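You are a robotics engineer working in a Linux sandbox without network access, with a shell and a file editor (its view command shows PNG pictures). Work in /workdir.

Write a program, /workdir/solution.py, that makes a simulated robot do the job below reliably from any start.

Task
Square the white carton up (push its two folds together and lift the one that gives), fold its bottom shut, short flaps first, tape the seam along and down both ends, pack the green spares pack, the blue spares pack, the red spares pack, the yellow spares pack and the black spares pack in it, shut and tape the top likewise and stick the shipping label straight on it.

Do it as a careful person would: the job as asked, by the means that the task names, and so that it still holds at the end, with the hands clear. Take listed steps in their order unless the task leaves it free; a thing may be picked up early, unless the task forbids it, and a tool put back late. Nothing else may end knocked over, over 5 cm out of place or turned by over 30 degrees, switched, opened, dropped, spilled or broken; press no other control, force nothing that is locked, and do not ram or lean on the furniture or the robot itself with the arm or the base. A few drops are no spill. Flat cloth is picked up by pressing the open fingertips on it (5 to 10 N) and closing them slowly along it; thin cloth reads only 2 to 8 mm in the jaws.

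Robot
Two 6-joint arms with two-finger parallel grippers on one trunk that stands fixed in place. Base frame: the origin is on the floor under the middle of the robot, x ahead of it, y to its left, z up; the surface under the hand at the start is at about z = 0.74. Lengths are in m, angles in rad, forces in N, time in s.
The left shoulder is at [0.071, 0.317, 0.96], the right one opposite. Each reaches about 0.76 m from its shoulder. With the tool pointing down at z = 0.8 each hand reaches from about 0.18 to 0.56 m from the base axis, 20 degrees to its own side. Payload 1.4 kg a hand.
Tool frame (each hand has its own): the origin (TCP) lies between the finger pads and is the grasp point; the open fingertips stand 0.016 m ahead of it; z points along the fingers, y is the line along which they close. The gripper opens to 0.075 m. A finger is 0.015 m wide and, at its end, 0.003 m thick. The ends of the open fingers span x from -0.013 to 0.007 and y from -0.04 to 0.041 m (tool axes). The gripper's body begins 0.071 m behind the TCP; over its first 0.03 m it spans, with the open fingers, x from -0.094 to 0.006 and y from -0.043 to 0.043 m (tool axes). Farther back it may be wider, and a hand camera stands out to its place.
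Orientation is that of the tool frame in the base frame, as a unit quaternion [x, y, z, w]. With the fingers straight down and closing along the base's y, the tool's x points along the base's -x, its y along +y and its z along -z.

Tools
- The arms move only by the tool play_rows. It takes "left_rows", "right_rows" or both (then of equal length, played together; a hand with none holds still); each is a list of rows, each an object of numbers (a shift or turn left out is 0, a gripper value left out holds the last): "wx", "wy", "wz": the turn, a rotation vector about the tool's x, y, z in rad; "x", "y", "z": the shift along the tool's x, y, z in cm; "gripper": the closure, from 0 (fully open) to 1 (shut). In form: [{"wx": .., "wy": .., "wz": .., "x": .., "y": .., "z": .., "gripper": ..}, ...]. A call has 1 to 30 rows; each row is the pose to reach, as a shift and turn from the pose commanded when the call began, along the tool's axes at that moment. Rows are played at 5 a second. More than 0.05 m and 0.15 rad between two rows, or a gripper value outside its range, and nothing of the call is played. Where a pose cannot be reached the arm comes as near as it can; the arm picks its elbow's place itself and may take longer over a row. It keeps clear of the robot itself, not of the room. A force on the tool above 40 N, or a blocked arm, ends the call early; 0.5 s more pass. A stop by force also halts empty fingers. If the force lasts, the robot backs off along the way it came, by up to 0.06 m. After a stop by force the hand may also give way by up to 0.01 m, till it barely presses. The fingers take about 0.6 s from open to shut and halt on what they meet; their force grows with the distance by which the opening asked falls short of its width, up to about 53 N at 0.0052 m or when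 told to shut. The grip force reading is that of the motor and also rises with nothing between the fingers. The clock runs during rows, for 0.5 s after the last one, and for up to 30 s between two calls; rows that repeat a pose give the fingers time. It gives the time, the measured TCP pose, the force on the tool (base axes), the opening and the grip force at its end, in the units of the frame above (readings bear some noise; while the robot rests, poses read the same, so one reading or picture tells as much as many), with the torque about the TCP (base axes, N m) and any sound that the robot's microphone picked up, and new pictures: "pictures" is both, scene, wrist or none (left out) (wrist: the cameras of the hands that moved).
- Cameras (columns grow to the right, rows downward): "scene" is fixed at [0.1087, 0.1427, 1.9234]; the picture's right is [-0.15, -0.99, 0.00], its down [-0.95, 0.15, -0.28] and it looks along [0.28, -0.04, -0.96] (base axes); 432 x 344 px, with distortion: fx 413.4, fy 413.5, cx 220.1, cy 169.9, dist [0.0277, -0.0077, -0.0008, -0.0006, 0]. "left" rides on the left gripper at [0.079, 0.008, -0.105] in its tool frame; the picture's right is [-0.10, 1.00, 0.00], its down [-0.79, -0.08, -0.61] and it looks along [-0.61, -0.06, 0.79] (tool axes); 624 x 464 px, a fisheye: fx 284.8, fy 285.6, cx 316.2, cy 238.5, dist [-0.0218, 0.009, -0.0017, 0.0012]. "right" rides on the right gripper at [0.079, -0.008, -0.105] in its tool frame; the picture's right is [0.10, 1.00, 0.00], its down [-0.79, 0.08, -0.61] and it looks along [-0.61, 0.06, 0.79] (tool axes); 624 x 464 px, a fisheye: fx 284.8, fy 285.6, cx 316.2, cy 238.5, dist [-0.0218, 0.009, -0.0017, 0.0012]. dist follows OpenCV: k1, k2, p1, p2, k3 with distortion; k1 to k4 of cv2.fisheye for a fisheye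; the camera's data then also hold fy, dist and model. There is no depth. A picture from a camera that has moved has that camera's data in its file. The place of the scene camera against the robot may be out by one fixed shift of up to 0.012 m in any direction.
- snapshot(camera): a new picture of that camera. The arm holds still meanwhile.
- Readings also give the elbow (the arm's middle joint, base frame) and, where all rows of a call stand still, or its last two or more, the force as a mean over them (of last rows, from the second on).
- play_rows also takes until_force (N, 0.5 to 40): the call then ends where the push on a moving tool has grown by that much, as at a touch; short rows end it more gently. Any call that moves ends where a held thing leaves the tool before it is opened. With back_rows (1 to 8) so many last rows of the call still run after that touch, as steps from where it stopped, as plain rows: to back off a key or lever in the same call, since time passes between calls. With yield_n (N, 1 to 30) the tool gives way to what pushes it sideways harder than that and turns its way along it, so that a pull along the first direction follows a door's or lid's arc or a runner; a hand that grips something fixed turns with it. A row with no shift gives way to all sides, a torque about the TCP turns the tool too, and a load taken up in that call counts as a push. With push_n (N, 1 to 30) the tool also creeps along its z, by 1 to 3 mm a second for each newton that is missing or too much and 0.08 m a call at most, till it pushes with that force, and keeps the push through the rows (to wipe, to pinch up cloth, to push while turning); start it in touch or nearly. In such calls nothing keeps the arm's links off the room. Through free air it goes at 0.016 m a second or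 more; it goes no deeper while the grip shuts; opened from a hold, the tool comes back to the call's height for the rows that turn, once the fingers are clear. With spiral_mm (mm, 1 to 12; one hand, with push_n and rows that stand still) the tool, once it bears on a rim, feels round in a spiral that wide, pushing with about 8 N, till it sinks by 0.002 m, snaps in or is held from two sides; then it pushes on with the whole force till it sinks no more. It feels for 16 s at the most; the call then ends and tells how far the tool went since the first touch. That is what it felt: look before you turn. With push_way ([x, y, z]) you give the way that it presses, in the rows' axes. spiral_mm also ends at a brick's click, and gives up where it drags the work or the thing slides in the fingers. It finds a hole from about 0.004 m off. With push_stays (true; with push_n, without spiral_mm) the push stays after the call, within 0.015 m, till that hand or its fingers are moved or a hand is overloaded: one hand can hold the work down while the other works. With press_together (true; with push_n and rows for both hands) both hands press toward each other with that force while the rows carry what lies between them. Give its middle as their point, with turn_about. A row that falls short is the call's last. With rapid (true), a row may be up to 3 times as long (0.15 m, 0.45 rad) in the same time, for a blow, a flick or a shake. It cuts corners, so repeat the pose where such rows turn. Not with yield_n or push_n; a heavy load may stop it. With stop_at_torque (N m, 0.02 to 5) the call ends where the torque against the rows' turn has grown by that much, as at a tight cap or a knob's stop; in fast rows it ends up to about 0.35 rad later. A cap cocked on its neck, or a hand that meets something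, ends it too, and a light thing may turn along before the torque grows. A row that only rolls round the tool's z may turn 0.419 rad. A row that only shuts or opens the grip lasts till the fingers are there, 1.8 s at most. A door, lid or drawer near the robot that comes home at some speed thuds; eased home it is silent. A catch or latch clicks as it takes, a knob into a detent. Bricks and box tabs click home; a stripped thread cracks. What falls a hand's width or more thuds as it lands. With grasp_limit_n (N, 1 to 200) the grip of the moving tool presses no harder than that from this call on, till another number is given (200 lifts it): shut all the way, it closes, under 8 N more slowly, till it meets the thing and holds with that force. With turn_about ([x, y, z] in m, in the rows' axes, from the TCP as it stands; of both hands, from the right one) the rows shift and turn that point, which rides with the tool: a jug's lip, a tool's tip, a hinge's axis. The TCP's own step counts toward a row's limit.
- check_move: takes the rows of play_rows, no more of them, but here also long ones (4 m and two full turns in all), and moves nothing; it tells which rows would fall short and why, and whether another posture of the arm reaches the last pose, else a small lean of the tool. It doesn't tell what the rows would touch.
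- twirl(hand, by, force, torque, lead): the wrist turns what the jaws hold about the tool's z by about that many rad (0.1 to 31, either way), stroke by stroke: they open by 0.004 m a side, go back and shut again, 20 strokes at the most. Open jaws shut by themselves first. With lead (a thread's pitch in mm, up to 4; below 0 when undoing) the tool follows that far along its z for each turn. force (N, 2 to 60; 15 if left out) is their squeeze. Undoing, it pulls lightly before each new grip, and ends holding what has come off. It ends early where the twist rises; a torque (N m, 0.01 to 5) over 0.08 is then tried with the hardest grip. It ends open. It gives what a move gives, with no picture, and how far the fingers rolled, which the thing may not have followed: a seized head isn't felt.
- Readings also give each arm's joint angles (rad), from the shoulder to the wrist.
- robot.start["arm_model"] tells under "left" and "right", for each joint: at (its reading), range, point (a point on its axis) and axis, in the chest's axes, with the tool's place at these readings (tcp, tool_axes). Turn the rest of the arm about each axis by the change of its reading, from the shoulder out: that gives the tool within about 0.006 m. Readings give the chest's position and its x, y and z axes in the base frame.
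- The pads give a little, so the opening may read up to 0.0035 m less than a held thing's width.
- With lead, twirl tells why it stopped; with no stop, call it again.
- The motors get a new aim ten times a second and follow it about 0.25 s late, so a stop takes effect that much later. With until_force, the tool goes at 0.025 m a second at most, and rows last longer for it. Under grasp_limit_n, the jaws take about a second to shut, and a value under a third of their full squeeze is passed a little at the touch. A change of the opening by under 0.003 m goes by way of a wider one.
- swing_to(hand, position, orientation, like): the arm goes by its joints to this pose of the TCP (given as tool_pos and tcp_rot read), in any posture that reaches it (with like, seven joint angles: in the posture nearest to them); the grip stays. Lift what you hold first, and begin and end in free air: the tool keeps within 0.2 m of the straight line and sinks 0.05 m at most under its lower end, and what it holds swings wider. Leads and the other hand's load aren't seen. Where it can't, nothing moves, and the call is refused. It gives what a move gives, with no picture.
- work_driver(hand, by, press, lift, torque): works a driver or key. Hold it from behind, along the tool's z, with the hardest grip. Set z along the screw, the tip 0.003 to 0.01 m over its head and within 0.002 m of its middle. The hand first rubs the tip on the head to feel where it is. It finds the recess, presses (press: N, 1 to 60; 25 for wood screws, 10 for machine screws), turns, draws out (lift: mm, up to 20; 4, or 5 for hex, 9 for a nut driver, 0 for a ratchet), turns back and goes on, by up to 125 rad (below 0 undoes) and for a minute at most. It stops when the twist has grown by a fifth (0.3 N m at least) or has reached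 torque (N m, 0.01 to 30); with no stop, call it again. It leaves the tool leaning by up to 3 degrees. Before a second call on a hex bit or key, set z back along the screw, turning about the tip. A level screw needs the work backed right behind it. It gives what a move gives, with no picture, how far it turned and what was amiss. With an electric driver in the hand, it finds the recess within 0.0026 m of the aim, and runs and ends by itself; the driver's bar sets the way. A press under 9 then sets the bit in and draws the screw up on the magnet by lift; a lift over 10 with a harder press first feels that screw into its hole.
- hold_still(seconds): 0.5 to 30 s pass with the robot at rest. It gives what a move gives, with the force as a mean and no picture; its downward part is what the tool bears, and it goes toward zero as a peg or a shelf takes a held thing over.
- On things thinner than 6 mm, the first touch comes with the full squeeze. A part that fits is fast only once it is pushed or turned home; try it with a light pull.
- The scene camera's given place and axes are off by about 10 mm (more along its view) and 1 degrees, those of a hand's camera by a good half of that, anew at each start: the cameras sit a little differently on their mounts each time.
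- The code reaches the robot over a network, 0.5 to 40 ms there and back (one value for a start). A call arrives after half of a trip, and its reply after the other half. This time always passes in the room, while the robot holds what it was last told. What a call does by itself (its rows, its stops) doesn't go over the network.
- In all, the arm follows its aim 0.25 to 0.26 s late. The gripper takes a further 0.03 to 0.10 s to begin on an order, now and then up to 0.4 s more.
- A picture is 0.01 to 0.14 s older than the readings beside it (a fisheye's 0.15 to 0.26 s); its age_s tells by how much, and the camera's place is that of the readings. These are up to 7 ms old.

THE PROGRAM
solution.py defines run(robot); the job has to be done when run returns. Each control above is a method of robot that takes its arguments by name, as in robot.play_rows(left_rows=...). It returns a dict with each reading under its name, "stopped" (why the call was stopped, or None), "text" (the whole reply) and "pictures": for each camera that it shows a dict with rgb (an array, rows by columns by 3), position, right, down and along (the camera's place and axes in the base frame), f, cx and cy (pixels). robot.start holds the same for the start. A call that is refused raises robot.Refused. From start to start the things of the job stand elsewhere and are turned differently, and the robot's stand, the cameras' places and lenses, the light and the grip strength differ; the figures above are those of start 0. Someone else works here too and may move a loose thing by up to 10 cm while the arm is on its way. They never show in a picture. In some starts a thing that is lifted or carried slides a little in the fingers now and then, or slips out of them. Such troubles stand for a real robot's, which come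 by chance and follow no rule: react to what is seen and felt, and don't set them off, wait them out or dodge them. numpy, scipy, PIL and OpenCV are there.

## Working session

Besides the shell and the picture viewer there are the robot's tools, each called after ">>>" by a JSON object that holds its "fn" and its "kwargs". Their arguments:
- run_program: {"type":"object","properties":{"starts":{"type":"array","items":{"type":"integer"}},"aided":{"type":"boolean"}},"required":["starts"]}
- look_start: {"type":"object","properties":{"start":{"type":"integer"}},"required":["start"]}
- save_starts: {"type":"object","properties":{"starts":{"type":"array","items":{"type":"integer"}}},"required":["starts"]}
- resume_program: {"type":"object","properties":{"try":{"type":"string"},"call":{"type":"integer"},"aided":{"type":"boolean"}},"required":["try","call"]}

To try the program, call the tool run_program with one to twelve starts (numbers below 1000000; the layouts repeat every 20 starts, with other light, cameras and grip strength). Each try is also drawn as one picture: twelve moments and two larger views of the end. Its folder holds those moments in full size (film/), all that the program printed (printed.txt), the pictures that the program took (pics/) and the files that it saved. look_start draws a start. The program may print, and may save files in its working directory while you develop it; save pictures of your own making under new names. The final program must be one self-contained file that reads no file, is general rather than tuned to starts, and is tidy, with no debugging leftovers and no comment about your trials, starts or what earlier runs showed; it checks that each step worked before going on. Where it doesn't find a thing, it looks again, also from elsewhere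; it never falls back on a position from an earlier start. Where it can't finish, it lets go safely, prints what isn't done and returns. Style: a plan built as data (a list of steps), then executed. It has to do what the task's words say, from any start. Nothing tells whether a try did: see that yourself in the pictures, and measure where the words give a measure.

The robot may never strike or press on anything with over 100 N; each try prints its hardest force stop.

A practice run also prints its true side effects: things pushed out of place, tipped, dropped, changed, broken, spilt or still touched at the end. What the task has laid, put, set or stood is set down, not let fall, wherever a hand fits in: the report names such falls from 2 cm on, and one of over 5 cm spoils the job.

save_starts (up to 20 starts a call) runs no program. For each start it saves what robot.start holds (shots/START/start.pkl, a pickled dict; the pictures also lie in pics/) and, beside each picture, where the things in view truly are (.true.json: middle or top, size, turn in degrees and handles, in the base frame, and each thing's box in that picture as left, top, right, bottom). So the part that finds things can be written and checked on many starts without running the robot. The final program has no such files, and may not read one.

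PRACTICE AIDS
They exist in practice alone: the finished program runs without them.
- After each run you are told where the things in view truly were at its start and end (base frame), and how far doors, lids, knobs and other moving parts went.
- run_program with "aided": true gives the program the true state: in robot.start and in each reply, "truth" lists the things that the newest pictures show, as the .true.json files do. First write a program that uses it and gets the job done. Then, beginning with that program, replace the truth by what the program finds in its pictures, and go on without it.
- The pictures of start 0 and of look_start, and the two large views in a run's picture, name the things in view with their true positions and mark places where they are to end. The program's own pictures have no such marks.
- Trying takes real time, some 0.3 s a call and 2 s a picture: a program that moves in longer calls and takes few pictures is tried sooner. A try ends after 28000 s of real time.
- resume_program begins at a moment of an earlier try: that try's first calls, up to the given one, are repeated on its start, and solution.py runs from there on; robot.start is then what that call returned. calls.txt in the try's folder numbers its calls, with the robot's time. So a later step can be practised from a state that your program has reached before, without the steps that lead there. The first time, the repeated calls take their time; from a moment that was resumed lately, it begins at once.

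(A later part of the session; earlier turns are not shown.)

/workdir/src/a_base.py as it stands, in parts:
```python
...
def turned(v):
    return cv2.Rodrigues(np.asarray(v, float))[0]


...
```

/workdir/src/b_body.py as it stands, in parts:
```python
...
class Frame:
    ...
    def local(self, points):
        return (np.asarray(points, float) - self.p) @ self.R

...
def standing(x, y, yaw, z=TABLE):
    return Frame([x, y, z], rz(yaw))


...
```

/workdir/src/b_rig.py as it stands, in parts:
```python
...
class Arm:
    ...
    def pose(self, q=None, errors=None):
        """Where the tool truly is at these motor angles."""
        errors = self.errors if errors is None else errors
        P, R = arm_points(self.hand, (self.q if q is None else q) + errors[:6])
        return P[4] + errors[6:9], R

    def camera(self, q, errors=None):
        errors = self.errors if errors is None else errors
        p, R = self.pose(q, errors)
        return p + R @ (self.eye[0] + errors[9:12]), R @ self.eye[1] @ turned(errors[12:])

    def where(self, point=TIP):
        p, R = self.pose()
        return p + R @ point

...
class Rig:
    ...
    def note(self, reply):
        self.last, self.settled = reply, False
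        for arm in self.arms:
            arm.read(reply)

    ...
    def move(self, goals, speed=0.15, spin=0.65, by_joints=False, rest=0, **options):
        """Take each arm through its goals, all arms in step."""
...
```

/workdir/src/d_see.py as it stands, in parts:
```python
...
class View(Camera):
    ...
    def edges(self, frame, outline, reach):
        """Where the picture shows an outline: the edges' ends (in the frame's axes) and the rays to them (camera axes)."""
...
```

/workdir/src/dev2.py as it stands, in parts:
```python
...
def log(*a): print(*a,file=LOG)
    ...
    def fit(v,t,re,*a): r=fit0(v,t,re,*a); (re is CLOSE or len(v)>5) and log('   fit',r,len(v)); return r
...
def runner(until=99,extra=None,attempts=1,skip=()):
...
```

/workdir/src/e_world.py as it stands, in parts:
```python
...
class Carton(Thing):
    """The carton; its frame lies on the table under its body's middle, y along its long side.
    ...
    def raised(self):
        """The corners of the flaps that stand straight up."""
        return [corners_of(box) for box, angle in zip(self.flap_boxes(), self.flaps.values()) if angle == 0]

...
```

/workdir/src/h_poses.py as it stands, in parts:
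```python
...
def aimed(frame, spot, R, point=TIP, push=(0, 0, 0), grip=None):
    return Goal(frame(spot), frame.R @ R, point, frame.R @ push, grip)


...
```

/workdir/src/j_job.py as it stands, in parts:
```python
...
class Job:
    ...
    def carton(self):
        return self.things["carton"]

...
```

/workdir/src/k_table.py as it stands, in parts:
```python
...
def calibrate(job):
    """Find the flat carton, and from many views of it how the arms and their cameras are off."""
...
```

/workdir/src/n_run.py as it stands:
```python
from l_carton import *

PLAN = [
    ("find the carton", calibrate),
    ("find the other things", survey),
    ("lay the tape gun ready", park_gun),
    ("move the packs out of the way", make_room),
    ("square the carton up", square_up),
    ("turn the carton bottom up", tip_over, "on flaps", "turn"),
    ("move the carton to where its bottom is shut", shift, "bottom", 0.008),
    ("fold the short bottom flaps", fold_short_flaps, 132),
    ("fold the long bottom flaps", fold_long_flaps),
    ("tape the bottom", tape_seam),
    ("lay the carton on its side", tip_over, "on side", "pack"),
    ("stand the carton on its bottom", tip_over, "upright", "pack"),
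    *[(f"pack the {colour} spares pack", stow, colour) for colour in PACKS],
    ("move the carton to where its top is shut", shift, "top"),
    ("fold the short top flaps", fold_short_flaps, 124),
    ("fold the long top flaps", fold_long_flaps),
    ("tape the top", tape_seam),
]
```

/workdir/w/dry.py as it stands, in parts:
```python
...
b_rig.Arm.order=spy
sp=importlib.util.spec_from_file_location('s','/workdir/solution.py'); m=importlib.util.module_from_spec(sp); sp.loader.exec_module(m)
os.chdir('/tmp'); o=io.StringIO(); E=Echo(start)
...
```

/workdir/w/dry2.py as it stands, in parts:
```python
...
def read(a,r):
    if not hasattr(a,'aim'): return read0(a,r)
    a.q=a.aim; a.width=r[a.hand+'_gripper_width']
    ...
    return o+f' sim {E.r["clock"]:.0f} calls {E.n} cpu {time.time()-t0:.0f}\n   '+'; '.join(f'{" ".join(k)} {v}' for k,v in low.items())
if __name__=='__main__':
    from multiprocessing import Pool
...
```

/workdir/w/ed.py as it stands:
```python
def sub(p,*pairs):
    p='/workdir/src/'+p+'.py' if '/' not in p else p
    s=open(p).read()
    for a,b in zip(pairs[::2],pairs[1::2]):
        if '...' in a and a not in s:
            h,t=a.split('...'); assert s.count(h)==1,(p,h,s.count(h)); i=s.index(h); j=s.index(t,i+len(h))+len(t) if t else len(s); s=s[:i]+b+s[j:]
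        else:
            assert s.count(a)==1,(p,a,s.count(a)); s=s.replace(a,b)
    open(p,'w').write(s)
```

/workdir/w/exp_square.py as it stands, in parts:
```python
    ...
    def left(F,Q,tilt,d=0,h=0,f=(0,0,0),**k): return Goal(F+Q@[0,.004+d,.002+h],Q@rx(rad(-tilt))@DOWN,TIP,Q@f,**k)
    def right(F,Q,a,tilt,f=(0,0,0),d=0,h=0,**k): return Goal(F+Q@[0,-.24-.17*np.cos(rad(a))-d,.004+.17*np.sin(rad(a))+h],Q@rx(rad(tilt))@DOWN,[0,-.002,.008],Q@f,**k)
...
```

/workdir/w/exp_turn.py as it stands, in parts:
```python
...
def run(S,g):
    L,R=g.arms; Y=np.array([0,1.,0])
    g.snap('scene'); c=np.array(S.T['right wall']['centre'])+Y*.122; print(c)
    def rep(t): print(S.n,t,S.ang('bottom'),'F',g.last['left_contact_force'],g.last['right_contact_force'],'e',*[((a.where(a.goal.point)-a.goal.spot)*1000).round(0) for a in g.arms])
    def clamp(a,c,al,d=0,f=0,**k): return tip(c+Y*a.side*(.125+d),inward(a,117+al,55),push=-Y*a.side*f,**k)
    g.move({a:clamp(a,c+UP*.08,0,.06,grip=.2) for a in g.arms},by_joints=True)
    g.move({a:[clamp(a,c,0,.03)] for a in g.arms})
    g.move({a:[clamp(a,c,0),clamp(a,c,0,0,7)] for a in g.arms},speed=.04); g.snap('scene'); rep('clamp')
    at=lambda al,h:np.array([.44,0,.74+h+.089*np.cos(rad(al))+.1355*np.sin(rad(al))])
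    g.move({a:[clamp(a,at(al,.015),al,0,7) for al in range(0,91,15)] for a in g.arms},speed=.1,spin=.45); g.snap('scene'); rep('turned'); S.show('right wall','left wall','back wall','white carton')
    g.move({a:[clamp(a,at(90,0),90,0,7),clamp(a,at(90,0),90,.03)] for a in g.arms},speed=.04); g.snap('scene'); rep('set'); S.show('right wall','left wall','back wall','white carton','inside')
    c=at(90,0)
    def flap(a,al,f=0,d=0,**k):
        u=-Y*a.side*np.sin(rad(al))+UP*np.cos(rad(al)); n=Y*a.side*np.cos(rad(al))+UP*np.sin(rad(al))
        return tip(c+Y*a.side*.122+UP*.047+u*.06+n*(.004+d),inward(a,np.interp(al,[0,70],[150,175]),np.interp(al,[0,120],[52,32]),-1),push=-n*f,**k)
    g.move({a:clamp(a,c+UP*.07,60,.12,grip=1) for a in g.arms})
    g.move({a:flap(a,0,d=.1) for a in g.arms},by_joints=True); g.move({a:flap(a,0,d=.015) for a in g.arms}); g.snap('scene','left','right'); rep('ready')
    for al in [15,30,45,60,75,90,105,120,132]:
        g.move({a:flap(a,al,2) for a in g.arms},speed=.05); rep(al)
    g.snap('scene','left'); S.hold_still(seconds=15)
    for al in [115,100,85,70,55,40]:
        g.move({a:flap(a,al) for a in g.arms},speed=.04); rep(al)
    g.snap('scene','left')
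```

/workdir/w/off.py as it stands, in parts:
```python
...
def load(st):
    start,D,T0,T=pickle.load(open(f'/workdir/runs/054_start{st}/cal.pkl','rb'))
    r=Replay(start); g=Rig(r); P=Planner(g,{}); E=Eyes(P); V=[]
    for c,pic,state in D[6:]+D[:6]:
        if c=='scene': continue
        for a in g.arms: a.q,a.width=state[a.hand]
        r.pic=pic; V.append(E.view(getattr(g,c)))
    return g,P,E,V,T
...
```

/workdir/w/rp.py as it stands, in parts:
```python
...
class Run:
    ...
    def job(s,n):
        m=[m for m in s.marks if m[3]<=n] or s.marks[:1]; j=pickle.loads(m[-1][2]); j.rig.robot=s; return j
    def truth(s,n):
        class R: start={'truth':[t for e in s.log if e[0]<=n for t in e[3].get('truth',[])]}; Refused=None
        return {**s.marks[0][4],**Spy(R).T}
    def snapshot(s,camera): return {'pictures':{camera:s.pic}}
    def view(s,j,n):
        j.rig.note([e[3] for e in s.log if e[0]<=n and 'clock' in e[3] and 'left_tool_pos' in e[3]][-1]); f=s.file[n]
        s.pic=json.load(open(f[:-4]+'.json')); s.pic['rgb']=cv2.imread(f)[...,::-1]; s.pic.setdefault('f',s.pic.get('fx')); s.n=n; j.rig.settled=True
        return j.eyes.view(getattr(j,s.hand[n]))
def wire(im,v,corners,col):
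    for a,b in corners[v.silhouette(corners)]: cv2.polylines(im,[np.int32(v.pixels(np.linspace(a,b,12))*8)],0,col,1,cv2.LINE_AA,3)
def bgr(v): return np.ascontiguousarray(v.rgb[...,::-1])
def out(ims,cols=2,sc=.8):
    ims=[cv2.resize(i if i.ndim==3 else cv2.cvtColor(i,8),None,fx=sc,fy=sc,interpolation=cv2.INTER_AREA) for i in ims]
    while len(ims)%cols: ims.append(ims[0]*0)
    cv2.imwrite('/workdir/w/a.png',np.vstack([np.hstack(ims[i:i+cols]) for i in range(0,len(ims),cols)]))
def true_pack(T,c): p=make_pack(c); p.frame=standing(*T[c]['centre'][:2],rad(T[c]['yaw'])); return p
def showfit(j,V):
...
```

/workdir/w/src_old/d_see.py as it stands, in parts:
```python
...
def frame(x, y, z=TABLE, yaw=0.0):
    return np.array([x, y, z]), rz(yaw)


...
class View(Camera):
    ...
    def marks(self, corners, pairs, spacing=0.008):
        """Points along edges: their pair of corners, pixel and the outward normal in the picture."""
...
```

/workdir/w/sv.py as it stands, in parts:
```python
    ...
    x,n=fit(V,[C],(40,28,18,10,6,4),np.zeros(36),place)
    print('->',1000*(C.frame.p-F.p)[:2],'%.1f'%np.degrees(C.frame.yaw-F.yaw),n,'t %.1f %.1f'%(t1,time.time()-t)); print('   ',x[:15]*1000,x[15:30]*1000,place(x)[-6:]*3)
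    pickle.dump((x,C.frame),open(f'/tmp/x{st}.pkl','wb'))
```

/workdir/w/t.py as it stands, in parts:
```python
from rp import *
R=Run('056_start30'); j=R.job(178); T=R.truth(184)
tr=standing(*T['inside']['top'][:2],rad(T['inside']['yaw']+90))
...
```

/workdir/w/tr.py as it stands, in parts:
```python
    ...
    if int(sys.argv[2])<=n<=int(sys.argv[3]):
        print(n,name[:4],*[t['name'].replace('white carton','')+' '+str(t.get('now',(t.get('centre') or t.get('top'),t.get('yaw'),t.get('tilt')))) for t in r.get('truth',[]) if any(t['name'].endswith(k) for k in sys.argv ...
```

View /workdir/runs/058_start33/film.png

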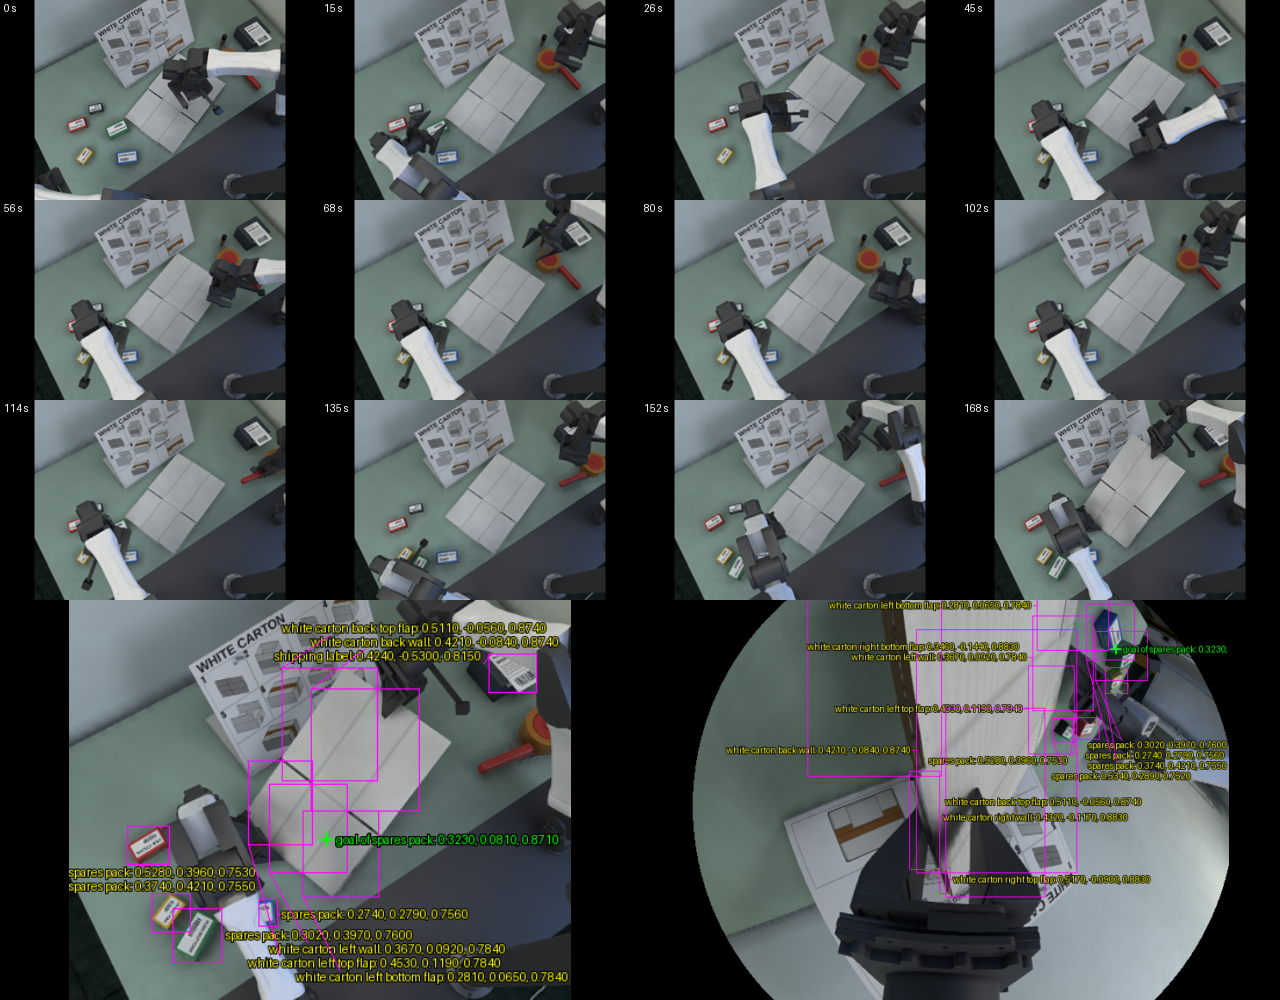

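```bash
cd /workdir/w; grep -h "square_up:1[01]\|squeeze" ../runs/056_start30/trace.txt ../runs/055_start30/trace.txt | cut -c1-150 | head -7; python3 - <<'E'
from rp import *
for name in('056_start30','058_start33'):
    R=Run(name); tr=open(R.d+'/trace.txt').read().split('\n'); ns=[int(l.split()[0][1:]) for l in tr if 'square_up:1' in l or 'squeeze' in l][:7]
    j=R.job(ns[0]); print(name,np.degrees(j.left.errors[:6]).round(1),np.degrees(j.right.errors[:6]).round(1),j.left.errors[6:12],j.right.errors[6:12])
    for n,nm,kw,r in R.log:
        if n in ns:
            T={t['name'].replace('white carton ',''):t for t in r['truth']}; j.rig.note(r)
            print(n,'L',j.left.where(),'R',j.right.where([0,-.002,.008]),[(k,T[k].get('now'),T[k].get('pivot',T[k]['centre'])) for k in('white carton','left wall','right wall','back wall') if k in T])
E
```

```text
#138 t=266 square_up:10 L e[-2  0  1] F[ 0 -1  1] w0.0 m0.71 R e[-3  0  0] F[-1  1  1] w20.8 m0.60  
#139 t=267 square_up:11 L e[ 1 -1 -2] F[-1  1  2] w0.0 m0.72 R e[-1  1  2] F[ 2 -1 -4] w20.8 m0.57  
#140 t=268 squeeze:15 L e[-2 -7  0] F[ 4 11  0] w0.0 m0.72 R e[0 2 2] F[ -2 -11  -3] w21.6 m0.57  
#141 t=269 squeeze:15 L e[-2 -7  0] F[ 4 13  1] w0.0 m0.72 R e[0 1 0] F[ -4 -15  -2] w21.9 m0.57  
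#142 t=270 squeeze:15 L e[-2 -5  0] F[ 6 11  0] w0.0 m0.72 R e[ 2 -2 -3] F[-3 -8 -1] w21.3 m0.58  
#143 t=272 squeeze:15 L e[-1 -1 -2] F[-1  7  4] w0.0 m0.68 R e[3 0 1] F[ -2 -11   2] w21.3 m0.62  
#144 t=274 squeeze:15 L e[ 1  3 -2] F[3 6 5] w0.0 m0.62 R e[4 2 6] F[-1 -6  2] w20.8 m0.70  
056_start30 [-0.2  0.3  0.7 -1.7 -4.1 -0.8] [-0.3  0.6  1.5  0.1  1.8  0.4] [-0.003 -0.009  0.004  0.007 -0.002 -0.017] [ 0.013  0.005  0.006 -0.003 -0.003  0.007]
138 L [0.414 0.203 0.743] R [ 0.296 -0.229  0.756] [('white carton', None, [0.377, 0.076, 0.742]), ('left wall', 2.0, [0.364, 0.028, 0.75]), ('right wall', 2.0, [0.346, -0.04, 0.743]), ('back wall', 178.0, [0.301, -0.204, 0.75])]
139 L [0.415 0.193 0.74 ] R [ 0.305 -0.204  0.758] [('white carton', None, [0.377, 0.076, 0.742]), ('left wall', 2.0, [0.364, 0.028, 0.75]), ('right wall', 2.0, [0.346, -0.04, 0.743]), ('back wall', 178.0, [0.301, -0.204, 0.75])]
140 L [0.412 0.188 0.742] R [ 0.306 -0.201  0.77 ] [('white carton', None, [0.377, 0.076, 0.745]), ('left wall', 2.0, [0.365, 0.028, 0.754]), ('right wall', 2.0, [0.346, -0.04, 0.749]), ('back wall', 178.0, [0.302, -0.204, 0.76])]
141 L [0.411 0.188 0.742] R [ 0.307 -0.199  0.788] [('white carton', None, [0.378, 0.077, 0.75]), ('left wall', 2.0, [0.365, 0.029, 0.761]), ('right wall', 2.0, [0.347, -0.039, 0.76]), ('back wall', 178.0, [0.303, -0.202, 0.778])]
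142 L [0.412 0.189 0.742] R [ 0.312 -0.191  0.813] [('white carton', None, [0.378, 0.077, 0.742]), ('left wall', 19.9, [0.368, 0.039, 0.802]), ('right wall', 19.9, [0.348, -0.039, 0.744]), ('back wall', 160.1, [0.307, -0.193, 0.803])]
143 L [0.413 0.194 0.74 ] R [ 0.319 -0.167  0.855] [('white carton', None, [0.379, 0.08, 0.742]), ('left wall', 36.7, [0.375, 0.065, 0.845]), ('right wall', 36.7, [0.348, -0.036, 0.743]), ('back wall', 143.3, [0.313, -0.167, 0.845])]
144 L [0.414 0.197 0.74 ] R [ 0.331 -0.121  0.897] [('white carton', None, [0.379, 0.083, 0.742]), ('left wall', 58.1, [0.387, 0.113, 0.888]), ('right wall', 58.1, [0.348, -0.032, 0.743]), ('back wall', 121.9, [0.324, -0.119, 0.888])]
058_start33 [ 0.7  1.1  0.5 -1.1  2.1  0.9] [-0.1 -0.2 -0.1  1.2  2.6  1.6] [ 0.003  0.004  0.007  0.001 -0.001 -0.   ] [ 0.002  0.004 -0.003  0.008  0.006 -0.004]
107 L [0.303 0.169 0.742] R [ 0.451 -0.254  0.756] [('white carton', None, [0.348, 0.044, 0.742]), ('left wall', 2.0, [0.365, -0.003, 0.75]), ('right wall', 2.0, [0.388, -0.069, 0.743]), ('back wall', 178.0, [0.446, -0.229, 0.75])]
108 L [0.311 0.161 0.742] R [ 0.442 -0.229  0.755] [('white carton', None, [0.348, 0.043, 0.742]), ('left wall', 2.0, [0.365, -0.004, 0.75]), ('right wall', 2.0, [0.389, -0.07, 0.744]), ('back wall', 178.0, [0.448, -0.23, 0.75])]
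109 L [0.315 0.158 0.744] R [ 0.436 -0.223  0.768] [('white carton', None, [0.349, 0.041, 0.747]), ('left wall', 2.0, [0.365, -0.006, 0.758]), ('right wall', 2.0, [0.388, -0.072, 0.754]), ('back wall', 178.0, [0.444, -0.233, 0.768])]
110 L [0.317 0.157 0.744] R [ 0.435 -0.22   0.788] [('white carton', None, [0.35, 0.041, 0.753]), ('left wall', 2.0, [0.366, -0.006, 0.766]), ('right wall', 2.0, [0.389, -0.072, 0.766]), ('back wall', 178.0, [0.444, -0.231, 0.789])]
111 L [0.317 0.157 0.744] R [ 0.434 -0.213  0.815] [('white carton', None, [0.35, 0.041, 0.762]), ('left wall', 2.0, [0.366, -0.004, 0.779]), ('right wall', 2.0, [0.389, -0.07, 0.784]), ('back wall', 178.0, [0.443, -0.227, 0.819])]
112 L [0.315 0.161 0.742] R [ 0.432 -0.197  0.85 ] [('white carton', None, [0.349, 0.046, 0.773]), ('left wall', 2.0, [0.365, 0.003, 0.794]), ('right wall', 2.0, [0.388, -0.063, 0.807]), ('back wall', 178.0, [0.441, -0.216, 0.858])]
113 L [0.312 0.166 0.742] R [ 0.431 -0.175  0.879] [('white carton', None, [0.348, 0.055, 0.783]), ('left wall', 2.0, [0.363, 0.014, 0.807]), ('right wall', 2.0, [0.387, -0.05, 0.826]), ('back wall', 178.0, [0.442, -0.198, 0.89])]
```

```bash
cd /workdir; cat > solution.py <<'E'
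import sys; sys.path.insert(0,'/workdir/src')
from dev2 import *
def extra(S,job):
    L,R=job.arms
    def ang(): S.snapshot(camera='scene') if S.T['back wall']['n']<S.n else 0; return round(180-S.T['back wall']['now'],1)
    def lf(f,out=0,up=0,tilt=40,**k): return aimed(f,[0,.124+out,up],rx(-rad(tilt))@DOWN,[0,.003,.016],**k)
    def rt(f,out=0,up=0,tilt=45,**k): return aimed(f,[0,-.294-out,up],rx(rad(tilt))@DOWN,[0,-.003,.016],**k)
    f=job.carton.frame
    job.go({L:lf(f,.008,.05,grip=1),R:rt(f,.02,.05,grip=1)}); S.snapshot(camera='right')
    job.move({L:lf(f,.008),R:rt(f,.02)},speed=.05)
    job.move({L:lf(f,.008,push=[0,0,-6]),R:rt(f,.02,push=[0,0,-6])},speed=.05,rest=1)
    dl,dr=[a.where(a.goal.point)[2]-TABLE for a in(L,R)]; print('dz',round(dl,4),round(dr,4))
    for h in (.009,.003,.006):
        job.move({L:lf(f,0,dl,push=[0,-2,-5]),R:[rt(f,.02,dr+h),rt(f,0,dr+h,push=[0,2,0])]},speed=.03); print('h',h,end=': ')
        for F,u in ((6,0),(6,.006),(10,.006),(14,.007),(18,.008),(24,.009),(30,.01)):
            job.move({L:lf(f,0,dl,push=[0,-F,-5]),R:rt(f,0,dr+h+u,push=[0,F,.5])},speed=.02,rest=1)
            print(F,ang(),S.T['back wall']['pivot'][2],f.local(R.where(R.goal.point))[1:],end=' | ')
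            if ang()>3.5: break
        job.move({L:lf(f,0,dl,push=[0,-2,-5]),R:[rt(f,0,dr+h,push=[0,2,0]),rt(f,.02,dr+h)]},speed=.03); print('free',ang())
        if ang()>2.2:
            job.move({R:[rt(f,.02,.05),rt(f,-.03,.05),rt(f,-.03,.014+dr),rt(f,-.03,.014+dr,push=[0,0,-5])]},speed=.05,rest=2)
            job.move({R:[rt(f,-.03,.05),rt(f,.02,.05)]}); print('flattened',ang())
run=runner(4,extra)
E
```

```text
(no output)
```

>>> {"fn": "resume_program", "kwargs": {"try": "058_start33", "call": 102, "aided": true}}

```text
start 33: the program ran to its end; ended at 155 s after 5 calls; force stops 1, the hardest at 40 N; side effects: none; picture: runs/059_start33/film.png
truly, at the start (base frame, m): white carton middle [0.348, 0.044, 0.742], turned -70.0 degrees; spares pack middle [0.398, 0.254, 0.76], turned 84.0 degrees; white carton inside top [0.306, 0.029, 0.828], turned -70.0 degrees; spares pack middle [0.274, 0.279, 0.756], turned -115.0 degrees; spares pack middle [0.511, 0.389, 0.753], turned 78.0 degrees; spares pack middle [0.374, 0.421, 0.755], turned 114.0 degrees; spares pack middle [0.534, 0.289, 0.752], turned 71.0 degrees; shipping label middle [0.424, -0.53, 0.815], turned -91.0 degrees; white carton front bottom flap middle [0.259, 0.012, 0.742], turned to 0.0 degrees (shut 90.0, open 0.0); white carton left bottom flap middle [0.251, 0.047, 0.749], turned to 0.0 degrees (shut 90.0, open 0.0); white carton back bottom flap middle [0.317, -0.148, 0.752], turned to 0.0 degrees (shut 90.0, open 0.0); white carton left wall middle [0.336, 0.077, 0.749], turned to 2.0 degrees (shut 90.0, open 0.0); white carton back wall middle [0.405, -0.116, 0.752], turned to 178.0 degrees (shut 90.0, open 0.0); white carton front top flap middle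 [0.436, 0.076, 0.742], turned to 0.0 degrees (shut 90.0, open 0.0); white carton left top flap middle [0.42, 0.108, 0.749], turned to 0.0 degrees (shut 90.0, open 0.0); white carton back top flap middle [0.494, -0.084, 0.752], turned to 0.0 degrees (shut 90.0, open 0.0)
truly, at the end (base frame, m): white carton middle [0.348, 0.044, 0.742], turned -70.0 degrees; spares pack middle [0.302, 0.397, 0.76], turned 121.0 degrees; white carton inside top [0.306, 0.029, 0.828], turned -70.0 degrees; spares pack middle [0.274, 0.279, 0.756], turned -115.0 degrees; spares pack middle [0.528, 0.396, 0.753], turned 91.0 degrees; spares pack middle [0.374, 0.421, 0.755], turned 114.0 degrees; spares pack middle [0.534, 0.289, 0.752], turned 71.0 degrees; shipping label middle [0.424, -0.53, 0.815], turned -91.0 degrees; white carton left wall middle [0.336, 0.077, 0.749], turned to 2.0 degrees (shut 90.0, open 0.0); white carton right wall middle [0.417, -0.149, 0.745], turned to 2.0 degrees (shut 90.0, open 0.0); white carton left top flap middle [0.42, 0.108, 0.749], turned to 0.0 degrees (shut 90.0, open 0.0); white carton left bottom flap middle [0.251, 0.047, 0.749], turned to 0.0 degrees (shut 90.0, open 0.0); white carton right bottom flap middle [0.333, -0.179, 0.745], turned to -0.0 degrees (shut 90.0, open 0.0); white carton back wall middle [0.405, -0.116, 0.752], turned to 178.0 degrees (shut 90.0, open 0.0); white carton front top flap middle [0.436, 0.076, 0.742], turned to 0.0 degrees (shut 90.0, open 0.0); white carton front bottom flap middle [0.259, 0.012, 0.742], turned to 0.0 degrees (shut 90.0, open 0.0)
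truly, parts that move: white carton front bottom flap turns from 90 (shut) to 0 (open) degrees: 0 at the start, 0 to 0 on the way, 0 at the end; white carton left bottom flap turns from 90 (shut) to 0 (open) degrees: 0 at the start, 0 to 0 on the way, 0 at the end; white carton back bottom flap turns from 90 (shut) to 0 (open) degrees: 0 at the start, 0 to 0 on the way, 0 at the end; white carton left wall turns from 90 (shut) to 0 (open) degrees: 2 at the start, 2 to 2 on the way, 2 at the end; white carton back wall turns from 90 (shut) to 0 (open) degrees: 178 at the start, 178 to 178 on the way, 178 at the end; white carton front top flap turns from 90 (shut) to 0 (open) degrees: 0 at the start, 0 to 0 on the way, 0 at the end; white carton left top flap turns from 90 (shut) to 0 (open) degrees: 0 at the start, 0 to 0 on the way, 0 at the end; white carton back top flap turns from 90 (shut) to 0 (open) degrees: 0 at the start, 0 to 0 on the way, 0 at the end
dz -0.0009 -0.0026

 ['extra:14', 'move:23', 'move:146', 'play:17', 'play:171', 'check_stop:122'] Trouble('the move was stopped: stopped in row 4 (left hand): the force on the tool passed its limit at 40 N (the readings are from after the stop); the commanded pose is now the measured one')
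t 155.0 real 5
```

```bash
cd /workdir; cut -c1-150 runs/059_start33/trace.txt; cd w; python3 - <<'E'
from rp import *
L=pickle.load(open('../runs/059_start33/log.pkl','rb'))
for n,nm,kw,r in L[-3:]:
    print(n,r['left_joint angles'],r['left_tool_pos'],r['left_torque'])
    for w in kw['left_rows'][-5:]: print('   ',np.round(list(w.values()),3))
E
```

```text
#103 t=151  L e[-6  2 -2] F[ 1  0 -3] w0.0 m0.51 R e[ 1 -3 -1] F[-6  1  1] w0.0 m0.07  
#105 t=153  L e[-5  0  0] F[-3  1  6] w0.0 m0.50 R e[2 0 2] F[-4  1  1] w0.0 m0.18  
#106 t=154  L e[-3  1 -1] F[0 2 7] w0.0 m0.50 R e[ 3  0 -3] F[ 6 -3  6] w0.0 m0.18  
#107 t=155  L e[0 0 0] F[-2  0  1] w0.0 m0.51 R e[0 0 0] F[-6  2  2] w0.0 m0.18  stopped in row 4 (left hand): the force on the tool passed its limit 
105 [0.063, 0.515, 0.0, 2.557, -0.222, 0.963, 0.497] [0.2995, 0.1726, 0.7483] [0.09, 0.05, 0.03]
    [ 0.109  0.761  0.882 -0.003  0.005 -0.004]
    [ 0.111  1.389  1.668 -0.003  0.005 -0.004]
    [ 0.113  2.016  2.455 -0.003  0.005 -0.004]
    [ 0.114  2.643  3.241 -0.003  0.005 -0.004]
    [-0.137  3.151  4.048 -0.     0.001 -0.   ]
106 [0.065, 0.517, 0.0, 2.555, -0.23, 0.972, 0.492] [0.3017, 0.1735, 0.7472] [-0.01, -0.07, 0.09]
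    [-0.022  1.19   0.109 -0.06  -0.013  0.006]
    [-0.022  1.19   0.109 -0.06  -0.013  0.006]
107 [0.073, 0.515, 0.0, 2.545, -0.225, 0.962, 0.518] [0.3041, 0.1685, 0.7503] [-0.04, -0.06, 0.04]
    [-0.319 -1.091  0.578  0.017 -0.011 -0.015]
    [-0.319 -1.091  0.578  0.017 -0.011 -0.015]
    [-0.319 -1.091  0.578  0.017 -0.011 -0.015]
    [-0.319 -1.091  0.578  0.017 -0.011 -0.015]
    [-0.319 -1.091  0.578  0.017 -0.011 -0.015]
```

```bash
cd /workdir; python3 - <<'E'
import sys; sys.path.insert(0,'w')
from ed import sub
sub('/workdir/solution.py','''        job.move({L:lf(f,0,dl,push=[0,-2,-5]),R:[rt(f,.02,dr+h),rt(f,0,dr+h,push=[0,2,0])]},speed=.03);''','''        job.move({L:[lf(f,.008,dl+.003),lf(f,0,dl+.002,push=[0,-2,0])],R:[rt(f,.02,dr+h),rt(f,0,dr+h,push=[0,2,0])]},speed=.03);''',
'push=[0,-F,-5]','push=[0,-F,-3]','push=[0,-2,-5]),R:[rt(f,0,dr','push=[0,-2,0]),R:[rt(f,0,dr')
E
```

```text
(no output)
```

>>> {"fn": "resume_program", "kwargs": {"try": "058_start33", "call": 102, "aided": true}}

```text
start 33: the program ran to its end; ended at 180 s after 25 calls; force stops 0; side effects: ship carton is still touched; ship carton left is still touched; picture: runs/060_start33/film.png
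truly, at the start (base frame, m): white carton middle [0.348, 0.044, 0.742], turned -70.0 degrees; spares pack middle [0.398, 0.254, 0.76], turned 84.0 degrees; white carton inside top [0.306, 0.029, 0.828], turned -70.0 degrees; spares pack middle [0.274, 0.279, 0.756], turned -115.0 degrees; spares pack middle [0.511, 0.389, 0.753], turned 78.0 degrees; spares pack middle [0.374, 0.421, 0.755], turned 114.0 degrees; spares pack middle [0.534, 0.289, 0.752], turned 71.0 degrees; shipping label middle [0.424, -0.53, 0.815], turned -91.0 degrees; white carton front bottom flap middle [0.259, 0.012, 0.742], turned to 0.0 degrees (shut 90.0, open 0.0); white carton left bottom flap middle [0.251, 0.047, 0.749], turned to 0.0 degrees (shut 90.0, open 0.0); white carton back bottom flap middle [0.317, -0.148, 0.752], turned to 0.0 degrees (shut 90.0, open 0.0); white carton left wall middle [0.336, 0.077, 0.749], turned to 2.0 degrees (shut 90.0, open 0.0); white carton back wall middle [0.405, -0.116, 0.752], turned to 178.0 degrees (shut 90.0, open 0.0); white carton front top flap middle [0.436, 0.076, 0.742], turned to 0.0 degrees (shut 90.0, open 0.0); white carton left top flap middle [0.42, 0.108, 0.749], turned to 0.0 degrees (shut 90.0, open 0.0); white carton back top flap middle [0.494, -0.084, 0.752], turned to 0.0 degrees (shut 90.0, open 0.0)
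truly, at the end (base frame, m): spares pack middle [0.302, 0.397, 0.76], turned 121.0 degrees; white carton inside top [0.312, 0.026, 0.829], turned -70.0 degrees; spares pack middle [0.274, 0.279, 0.756], turned -115.0 degrees; spares pack middle [0.528, 0.396, 0.753], turned 91.0 degrees; spares pack middle [0.374, 0.421, 0.755], turned 114.0 degrees; spares pack middle [0.534, 0.289, 0.752], turned 71.0 degrees; shipping label middle [0.424, -0.53, 0.815], turned -91.0 degrees; white carton left wall middle [0.342, 0.074, 0.749], turned to 2.0 degrees (shut 90.0, open 0.0); white carton right wall middle [0.425, -0.151, 0.745], turned to 2.0 degrees (shut 90.0, open 0.0); white carton left top flap middle [0.426, 0.105, 0.749], turned to 0.0 degrees (shut 90.0, open 0.0); white carton left bottom flap middle [0.257, 0.043, 0.749], turned to 0.0 degrees (shut 90.0, open 0.0); white carton right bottom flap middle [0.341, -0.182, 0.745], turned to -0.0 degrees (shut 90.0, open 0.0); white carton back wall middle [0.413, -0.118, 0.752], turned to 178.0 degrees (shut 90.0, open 0.0); white carton front top flap middle [0.442, 0.074, 0.742], turned to 0.0 degrees (shut 90.0, open 0.0); white carton front bottom flap middle [0.266, 0.009, 0.742], turned to 0.0 degrees (shut 90.0, open 0.0); white carton back bottom flap middle [0.325, -0.151, 0.752], turned to 0.0 degrees (shut 90.0, open 0.0)
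truly, parts that move: white carton front bottom flap turns from 90 (shut) to 0 (open) degrees: 0 at the start, 0 to 0 on the way, 0 at the end; white carton left bottom flap turns from 90 (shut) to 0 (open) degrees: 0 at the start, 0 to 0 on the way, 0 at the end; white carton back bottom flap turns from 90 (shut) to 0 (open) degrees: 0 at the start, 0 to 0 on the way, 0 at the end; white carton left wall turns from 90 (shut) to 0 (open) degrees: 2 at the start, 2 to 4.6 on the way, 2 at the end; white carton back wall turns from 90 (shut) to 0 (open) degrees: 178 at the start, 175.4 to 178 on the way, 178 at the end; white carton front top flap turns from 90 (shut) to 0 (open) degrees: 0 at the start, 0 to 0 on the way, 0 at the end; white carton left top flap turns from 90 (shut) to 0 (open) degrees: 0 at the start, 0 to 0 on the way, 0 at the end; white carton back top flap turns from 90 (shut) to 0 (open) degrees: 0 at the start, 0 to 0 on the way, 0 at the end
dz -0.0009 -0.0026
h 0.009: 6 2.0 0.75 [-0.293  0.007] | 6 2.6 0.751 [-0.294  0.01 ] | 10 3.1 0.753 [-0.292  0.012] | 14 4.6 0.757 [-0.291  0.016] | free 2.0
h 0.003: 6 2.0 0.75 [-0.292  0.   ] | 6 2.0 0.755 [-0.293  0.005] | 10 2.0 0.756 [-0.291  0.007] | 14 2.0 0.76 [-0.291  0.011] | 18 2.0 0.761 [-0.289  0.012] | 24 2.0 0.762 [-0.288  0.013] | 30 2.0 0.762 [-0.286  0.014] | free 2.0
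h 0.006: 6 2.0 0.75 [-0.294  0.005] | 6 2.0 0.751 [-0.294  0.007] | 10 2.1 0.753 [-0.293  0.009] | 14 3.6 0.754 [-0.291  0.011] | free 2.0
t 179.7 real 24
```

```bash
cd /workdir/w; sed -n '/^== 0/,/^== 1/p' ../runs/058_start34/trace.txt | grep "search\|fit" | awk '{printf "%s ",$2}'; echo; grep "draw_near:9[014]" ../runs/058_start34/trace.txt | cut -c1-100 | head -9; python3 - <<'E'
from rp import *
R=Run('058_start34'); ns=sorted(R.file); print(ns); j=R.job(70); T=R.truth(70)
print([np.degrees(a.errors[:6]).round(1) for a in j.arms],[a.errors[6:12] for a in j.arms])
ims=[]
for n in [n for n in ns if 55<n<=70][:2]+ns[-2:-1]:
    v=R.view(j,n); im=bgr(v)
    for t in j.things.values():
        for o in t.outlines: wire(im,v,t.frame(o[0]),(0,0,255))
    ims.append(im)
    if len(ims)==2: ims.append(np.dstack([v.maps['pale'],v.maps['table'],v.maps['black']]))
out(ims,2,.9)
for n,nm,kw,r in R.log:
    if n in(173,174): j.rig.note(r); print(j.left.where(),j.left.q,len(kw['left_rows']))
E
```

```text
0.92 [751.] 0.69 [121.] 0.82 [391.] 0.60 [329.] 0.81 [195.] 0.73 [293.] 0.70 [197.] 0.59 [178.] 0.71 
#108 t=161 draw_near:90 L e[2 2 3] F[-8 -1 -1] w14.5 m0.42  
#109 t=167 draw_near:91 L e[ 2 -2  1] F[ 0 -1 -2] w14.5 m1.27  
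#110 t=170 draw_near:94 L e[-2 -2 -2] F[ 2  2 -2] w14.5 m0.30  
#127 t=195 draw_near:90 L e[3 2 3] F[-7  1  1] w14.9 m0.33  
#128 t=199 draw_near:91 L e[ 2  0 -1] F[ 0  1 -2] w14.9 m1.15  
#129 t=203 draw_near:94 L e[-2 -1 -3] F[ 4  3 -1] w14.9 m0.21  
#146 t=231 draw_near:90 L e[0 2 1] F[-6  1  1] w14.7 m0.20  
#147 t=236 draw_near:91 L e[ 3 -2  2] F[ 0  0 -2] w14.7 m1.29  
#148 t=240 draw_near:94 L e[-1 -1 -3] F[ 4  1 -3] w14.7 m0.17  
[7, 8, 13, 16, 19, 22, 26, 29, 32, 36, 39, 42, 46, 49, 52, 55, 60, 63, 67, 70, 74, 86, 97, 107, 112, 116, 126, 131, 135, 145, 150, 154, 159, 163, 168, 172, 177]
[array([-0. ,  0.6,  0.2,  0.5,  0.5, -1.6]), array([-0.1, -0.6,  0.4,  4.7, -0.9,  6.1])] [array([0.005, 0.003, 0.002, 0.004, 0.006, 0.002]), array([ 0.021, -0.006, -0.001, -0.015,  0.004,  0.014])]
[0.748 0.165 0.819] [-0.203  1.34   0.461  0.452 -0.022  0.045] 17
[0.612 0.187 0.821] [-0.208  0.671  1.756 -0.188 -0.013  0.021] 24
```

View /workdir/w/a.png

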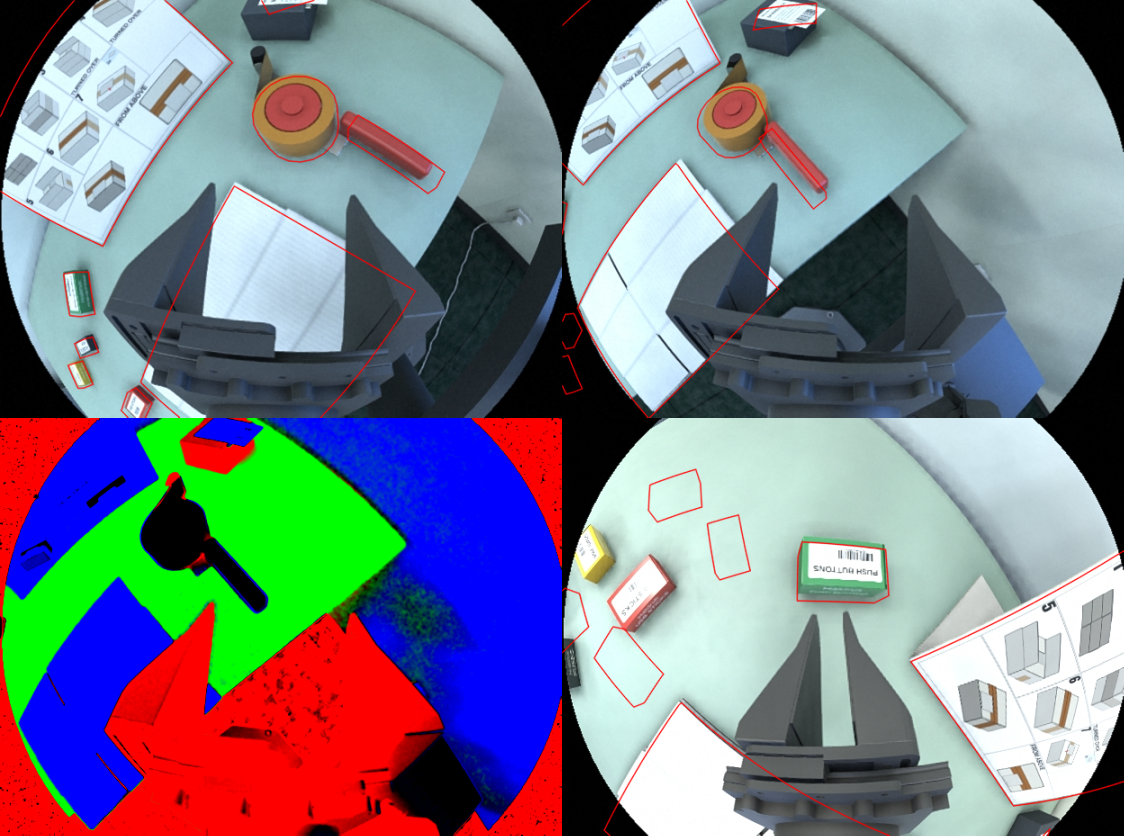

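```bash
cd /workdir/w; cat > t.py <<'E'
from rp import *
R=Run('058_start34'); ns=sorted(R.file); j=R.job(70); T=R.truth(70)
ims=[]
for n in [n for n in ns if 10<n<=55 and R.hand[n]=='right'][:6]:
    v=R.view(j,n); print(n,v.q); ims+=showfit(j,[v])
out(ims,3,.7)
for n in (60,63): print(R.view(j,n).q)
print(j.eyes.table_colours.values())
E
python3 t.py
```

```text
36 [ 1.027  0.066  1.819  1.066  0.548 -1.156]
39 [ 1.313  0.436  2.08   0.66   0.954 -0.957]
42 [ 1.006  0.682  1.261  1.33   0.56  -0.559]
46 [ 0.12   0.187  1.999  0.744 -0.542  1.396]
49 [-0.124  0.457  1.476  1.348 -0.747  1.461]
52 [-0.397 -0.097  2.499  0.597 -1.009  1.842]
[ 0.609  0.188  2.034  0.605  0.775 -1.531]
[ 0.597 -0.673  2.586  0.916  0.836 -1.894]
dict_values([array([5.156, 5.312, 5.274], dtype=float32), array([5.   , 5.247, 5.271], dtype=float32)])
```

View /workdir/w/a.png

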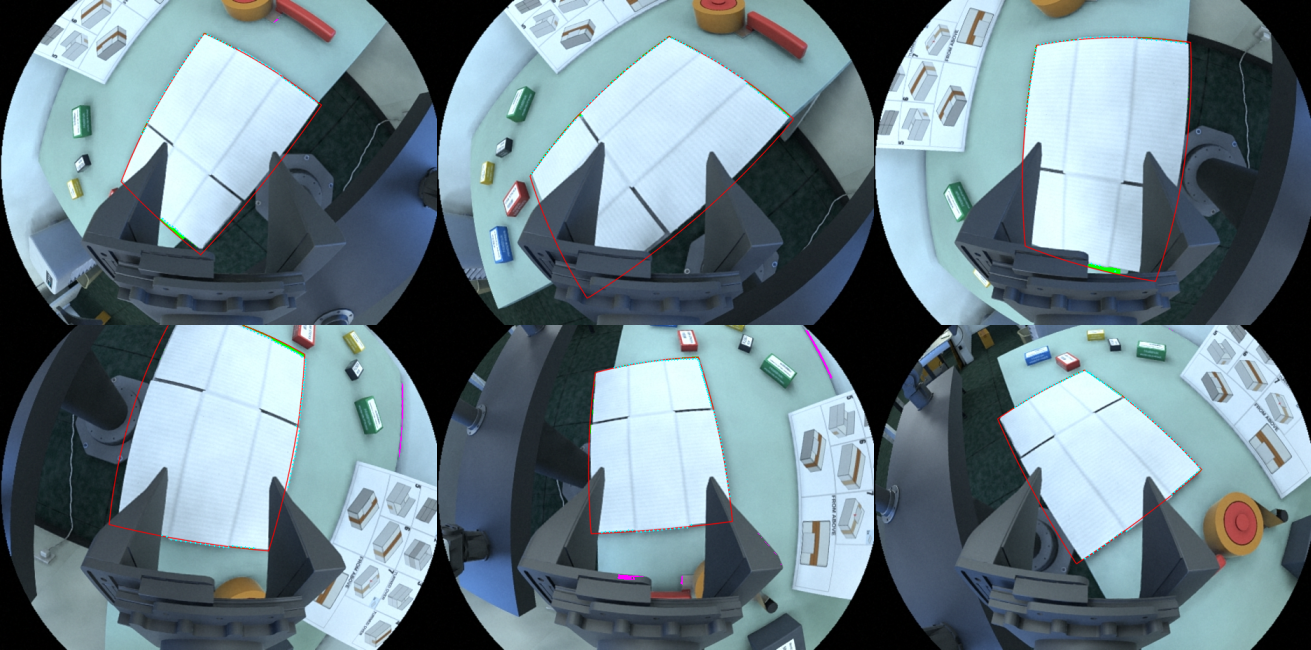

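```bash
cd /workdir/w; python3 - <<'E'
from ed import sub
sub('e_world','''        return [(np.vstack(self.solids + ...\n''','''        looks = ("card", "not card") if self.stance == "flat" else ("wall", "table")
        return [(np.vstack(self.solids + [self.frame.local(flap) for flap in self.raised()]), *looks)]
''')
E
cat > cv.py <<'E'
"""per view free pose against the calibrated model"""
from rp import *
from scipy.optimize import least_squares
def truth_things(R,n):
    T=R.truth(n); c=T['white carton']; th=[Carton(standing(*c['centre'][:2],rad(c['yaw']+90)))]+[true_pack(T,k) for k in PACKS]
    return th
def free(v,th):
    p0,R0=v.p.copy(),v.R.copy(); d=np.zeros(6)
    for reach in (20,12,6,4):
        v.p,v.R=p0+d[:3],turned(d[3:])@R0
        F=[(t.frame(x),r) for t in th for o in t.outlines for x,r in [v.edges(t.frame,o,reach)]]
        E=np.vstack([f[0] for f in F]); r=np.vstack([f[1] for f in F])
        def f(d):
            p,Q=p0+d[:3],turned(d[3:])@R0; N=np.cross(E[:,0]-p,E[:,1]-p); return np.r_[290*np.sum(N*(r@Q.T),1)/np.linalg.norm(N,axis=1),d/[.02,.02,.02,.06,.06,.06]]
        d=least_squares(f,d,loss='cauchy',f_scale=reach/6).x
    v.p,v.R=p0,R0; tcp=v.arm.pose(v.q)[0]
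    return d[:3]+np.cross(d[3:],tcp-p0),d[3:],np.median(np.abs(f(d*0))),np.median(np.abs(f(d))),len(r)
def load(name):
    R=Run(name); n1,n2=R.marks[0][3],R.marks[1][3]; j=R.job(n2); V={n:R.view(j,n) for n in sorted(R.file) if n<=n2}; return R,j,V,n1
def report(j,V,th):
    print([np.degrees(a.errors[:6]).round(1) for a in j.arms],[(a.errors[6:12]*1000).round() for a in j.arms])
    for n,v in V.items():
        v.p,v.R=v.arm.camera(v.q); dp,dr,a,b,m=free(v,th); print(n,v.arm.hand[0],v.q.round(1),(dp*1000).round(),np.degrees(dr).round(1),'%.1f %.1f'%(a,b),m)
if __name__=='__main__':
    R,j,V,n1=load(sys.argv[1])
    for a in j.arms: a.errors=np.zeros(15)
    for v in V.values(): v.p,v.R=v.arm.camera(v.q)
    t=time.time(); print(j.eyes.calibrate([v for n,v in V.items() if 10<n<=n1],[j.carton],WIDE),time.time()-t)
    th=[t for t in j.things.values() if t.outlines and t is not j.things['feeder']]
    for v in V.values(): v.p,v.R=v.arm.camera(v.q)
    fit(list(V.values()),th[1:],CLOSE); print([np.degrees(a.errors[:6]).round(1) for a in j.arms],[(a.errors[6:12]*1000).round() for a in j.arms])
    t=time.time(); print(j.eyes.calibrate(list(V.values()),th,CLOSE),time.time()-t); report(j,V,th)
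E
python3 cv.py 058_start34
```

```text
[1533.] 1.2050623893737793
[array([ 0.4,  0.5, -0.4,  1.2,  0.4, -1.7]), array([-0. , -1.1,  1.3,  3.6, -0.9,  5.3])] [array([ 5.,  1., -1.,  4.,  6.,  2.]), array([ 19.,  -7.,   3., -14.,   4.,  14.])]
[2117. 1224.  600.  514.  274.  405.  331.  267.] 1.9199120998382568
[array([ 0.2,  0.7, -0.2,  1. ,  0.5, -2.4]), array([-0.1,  0.2,  0.4,  4.1, -1. ,  0.4])] [array([5., 3., 1., 5., 6., 1.]), array([20., -3., -3., -1.,  2.,  4.])]
7 l [ 0.3  0.2  2.2  0.9  1.  -1.5] [-3. -2.  1.] [ 0.2 -0.4 -0.2] 0.8 0.4 394
8 r [-0.   0.3  2.1  0.7 -1.   1.8] [-1. -1. -2.] [ 0.3 -0.3 -0. ] 0.5 0.5 372
13 l [-0.3  0.3  1.9  0.8  0.5 -1.4] [-2. -2.  0.] [ 0.2 -0.   0.1] 0.6 0.4 285
16 l [-0.   0.5  1.3  1.4  0.7 -1.5] [-2. -2.  1.] [ 0.3 -0.5  0.1] 0.9 0.5 345
19 l [ 0.2  0.6  1.6  1.3  0.9 -0.1] [-0. -1.  1.] [ 0.3 -0.4 -0.1] 0.7 0.5 320
22 l [ 0.1 -0.3  2.7  0.4  0.9 -1. ] [-0.  1. -1.] [-0.  -0.1  0.1] 0.6 0.4 344
26 l [-1.2  0.1  2.3  0.3 -0.7  1.2] [ 1. -2.  1.] [0.3 0.1 0.3] 0.6 0.4 262
29 l [-1.3  0.3  1.6  1.2 -0.7  1.2] [-1. -1. -1.] [ 0.2 -0.2  0.3] 0.8 0.3 412
32 l [-1.3  0.7  1.5  1.1 -0.8  0.4] [-0. -3. -1.] [ 0.2 -0.2  0.1] 0.5 0.2 273
36 r [ 1.   0.1  1.8  1.1  0.5 -1.2] [-2. -2. -2.] [-0.1 -0.3 -0. ] 0.9 0.4 322
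39 r [ 1.3  0.4  2.1  0.7  1.  -1. ] [1. 2. 1.] [-0.3  0.2 -0. ] 0.6 0.5 366
42 r [ 1.   0.7  1.3  1.3  0.6 -0.6] [-1. -0. -1.] [ 0.  -0.3  0.2] 0.4 0.2 195
46 r [ 0.1  0.2  2.   0.7 -0.5  1.4] [ 0. -2. -1.] [0.3 0.3 0.4] 0.9 0.4 297
49 r [-0.1  0.5  1.5  1.3 -0.7  1.5] [-3. -3. -3.] [ 0.5 -0.7  0. ] 0.6 0.4 367
52 r [-0.4 -0.1  2.5  0.6 -1.   1.8] [ 0. -1. -3.] [ 0.2 -0.1  0.1] 0.6 0.2 455
55 r [-0.4 -0.3  2.7  0.6 -1.   0.8] [-2. -0. -0.] [-0.1 -0.3 -0.3] 0.8 0.6 365
60 r [ 0.6  0.2  2.   0.6  0.8 -1.5] [1. 2. 6.] [-0.2  0.9 -0.3] 0.7 0.3 252
63 r [ 0.6 -0.7  2.6  0.9  0.8 -1.9] [-1. -0. -1.] [ 0.2 -0.4  0.3] 1.0 0.3 283
67 l [-0.6  0.2  2.   0.6 -0.8  1.9] [-2. -1.  1.] [ 0.1 -0.2 -0. ] 0.5 0.2 344
70 l [-0.7 -0.4  2.9  0.5 -1.   1.6] [-0. -1. -1.] [ 0.1 -0.3  0.1] 0.7 0.6 275
```

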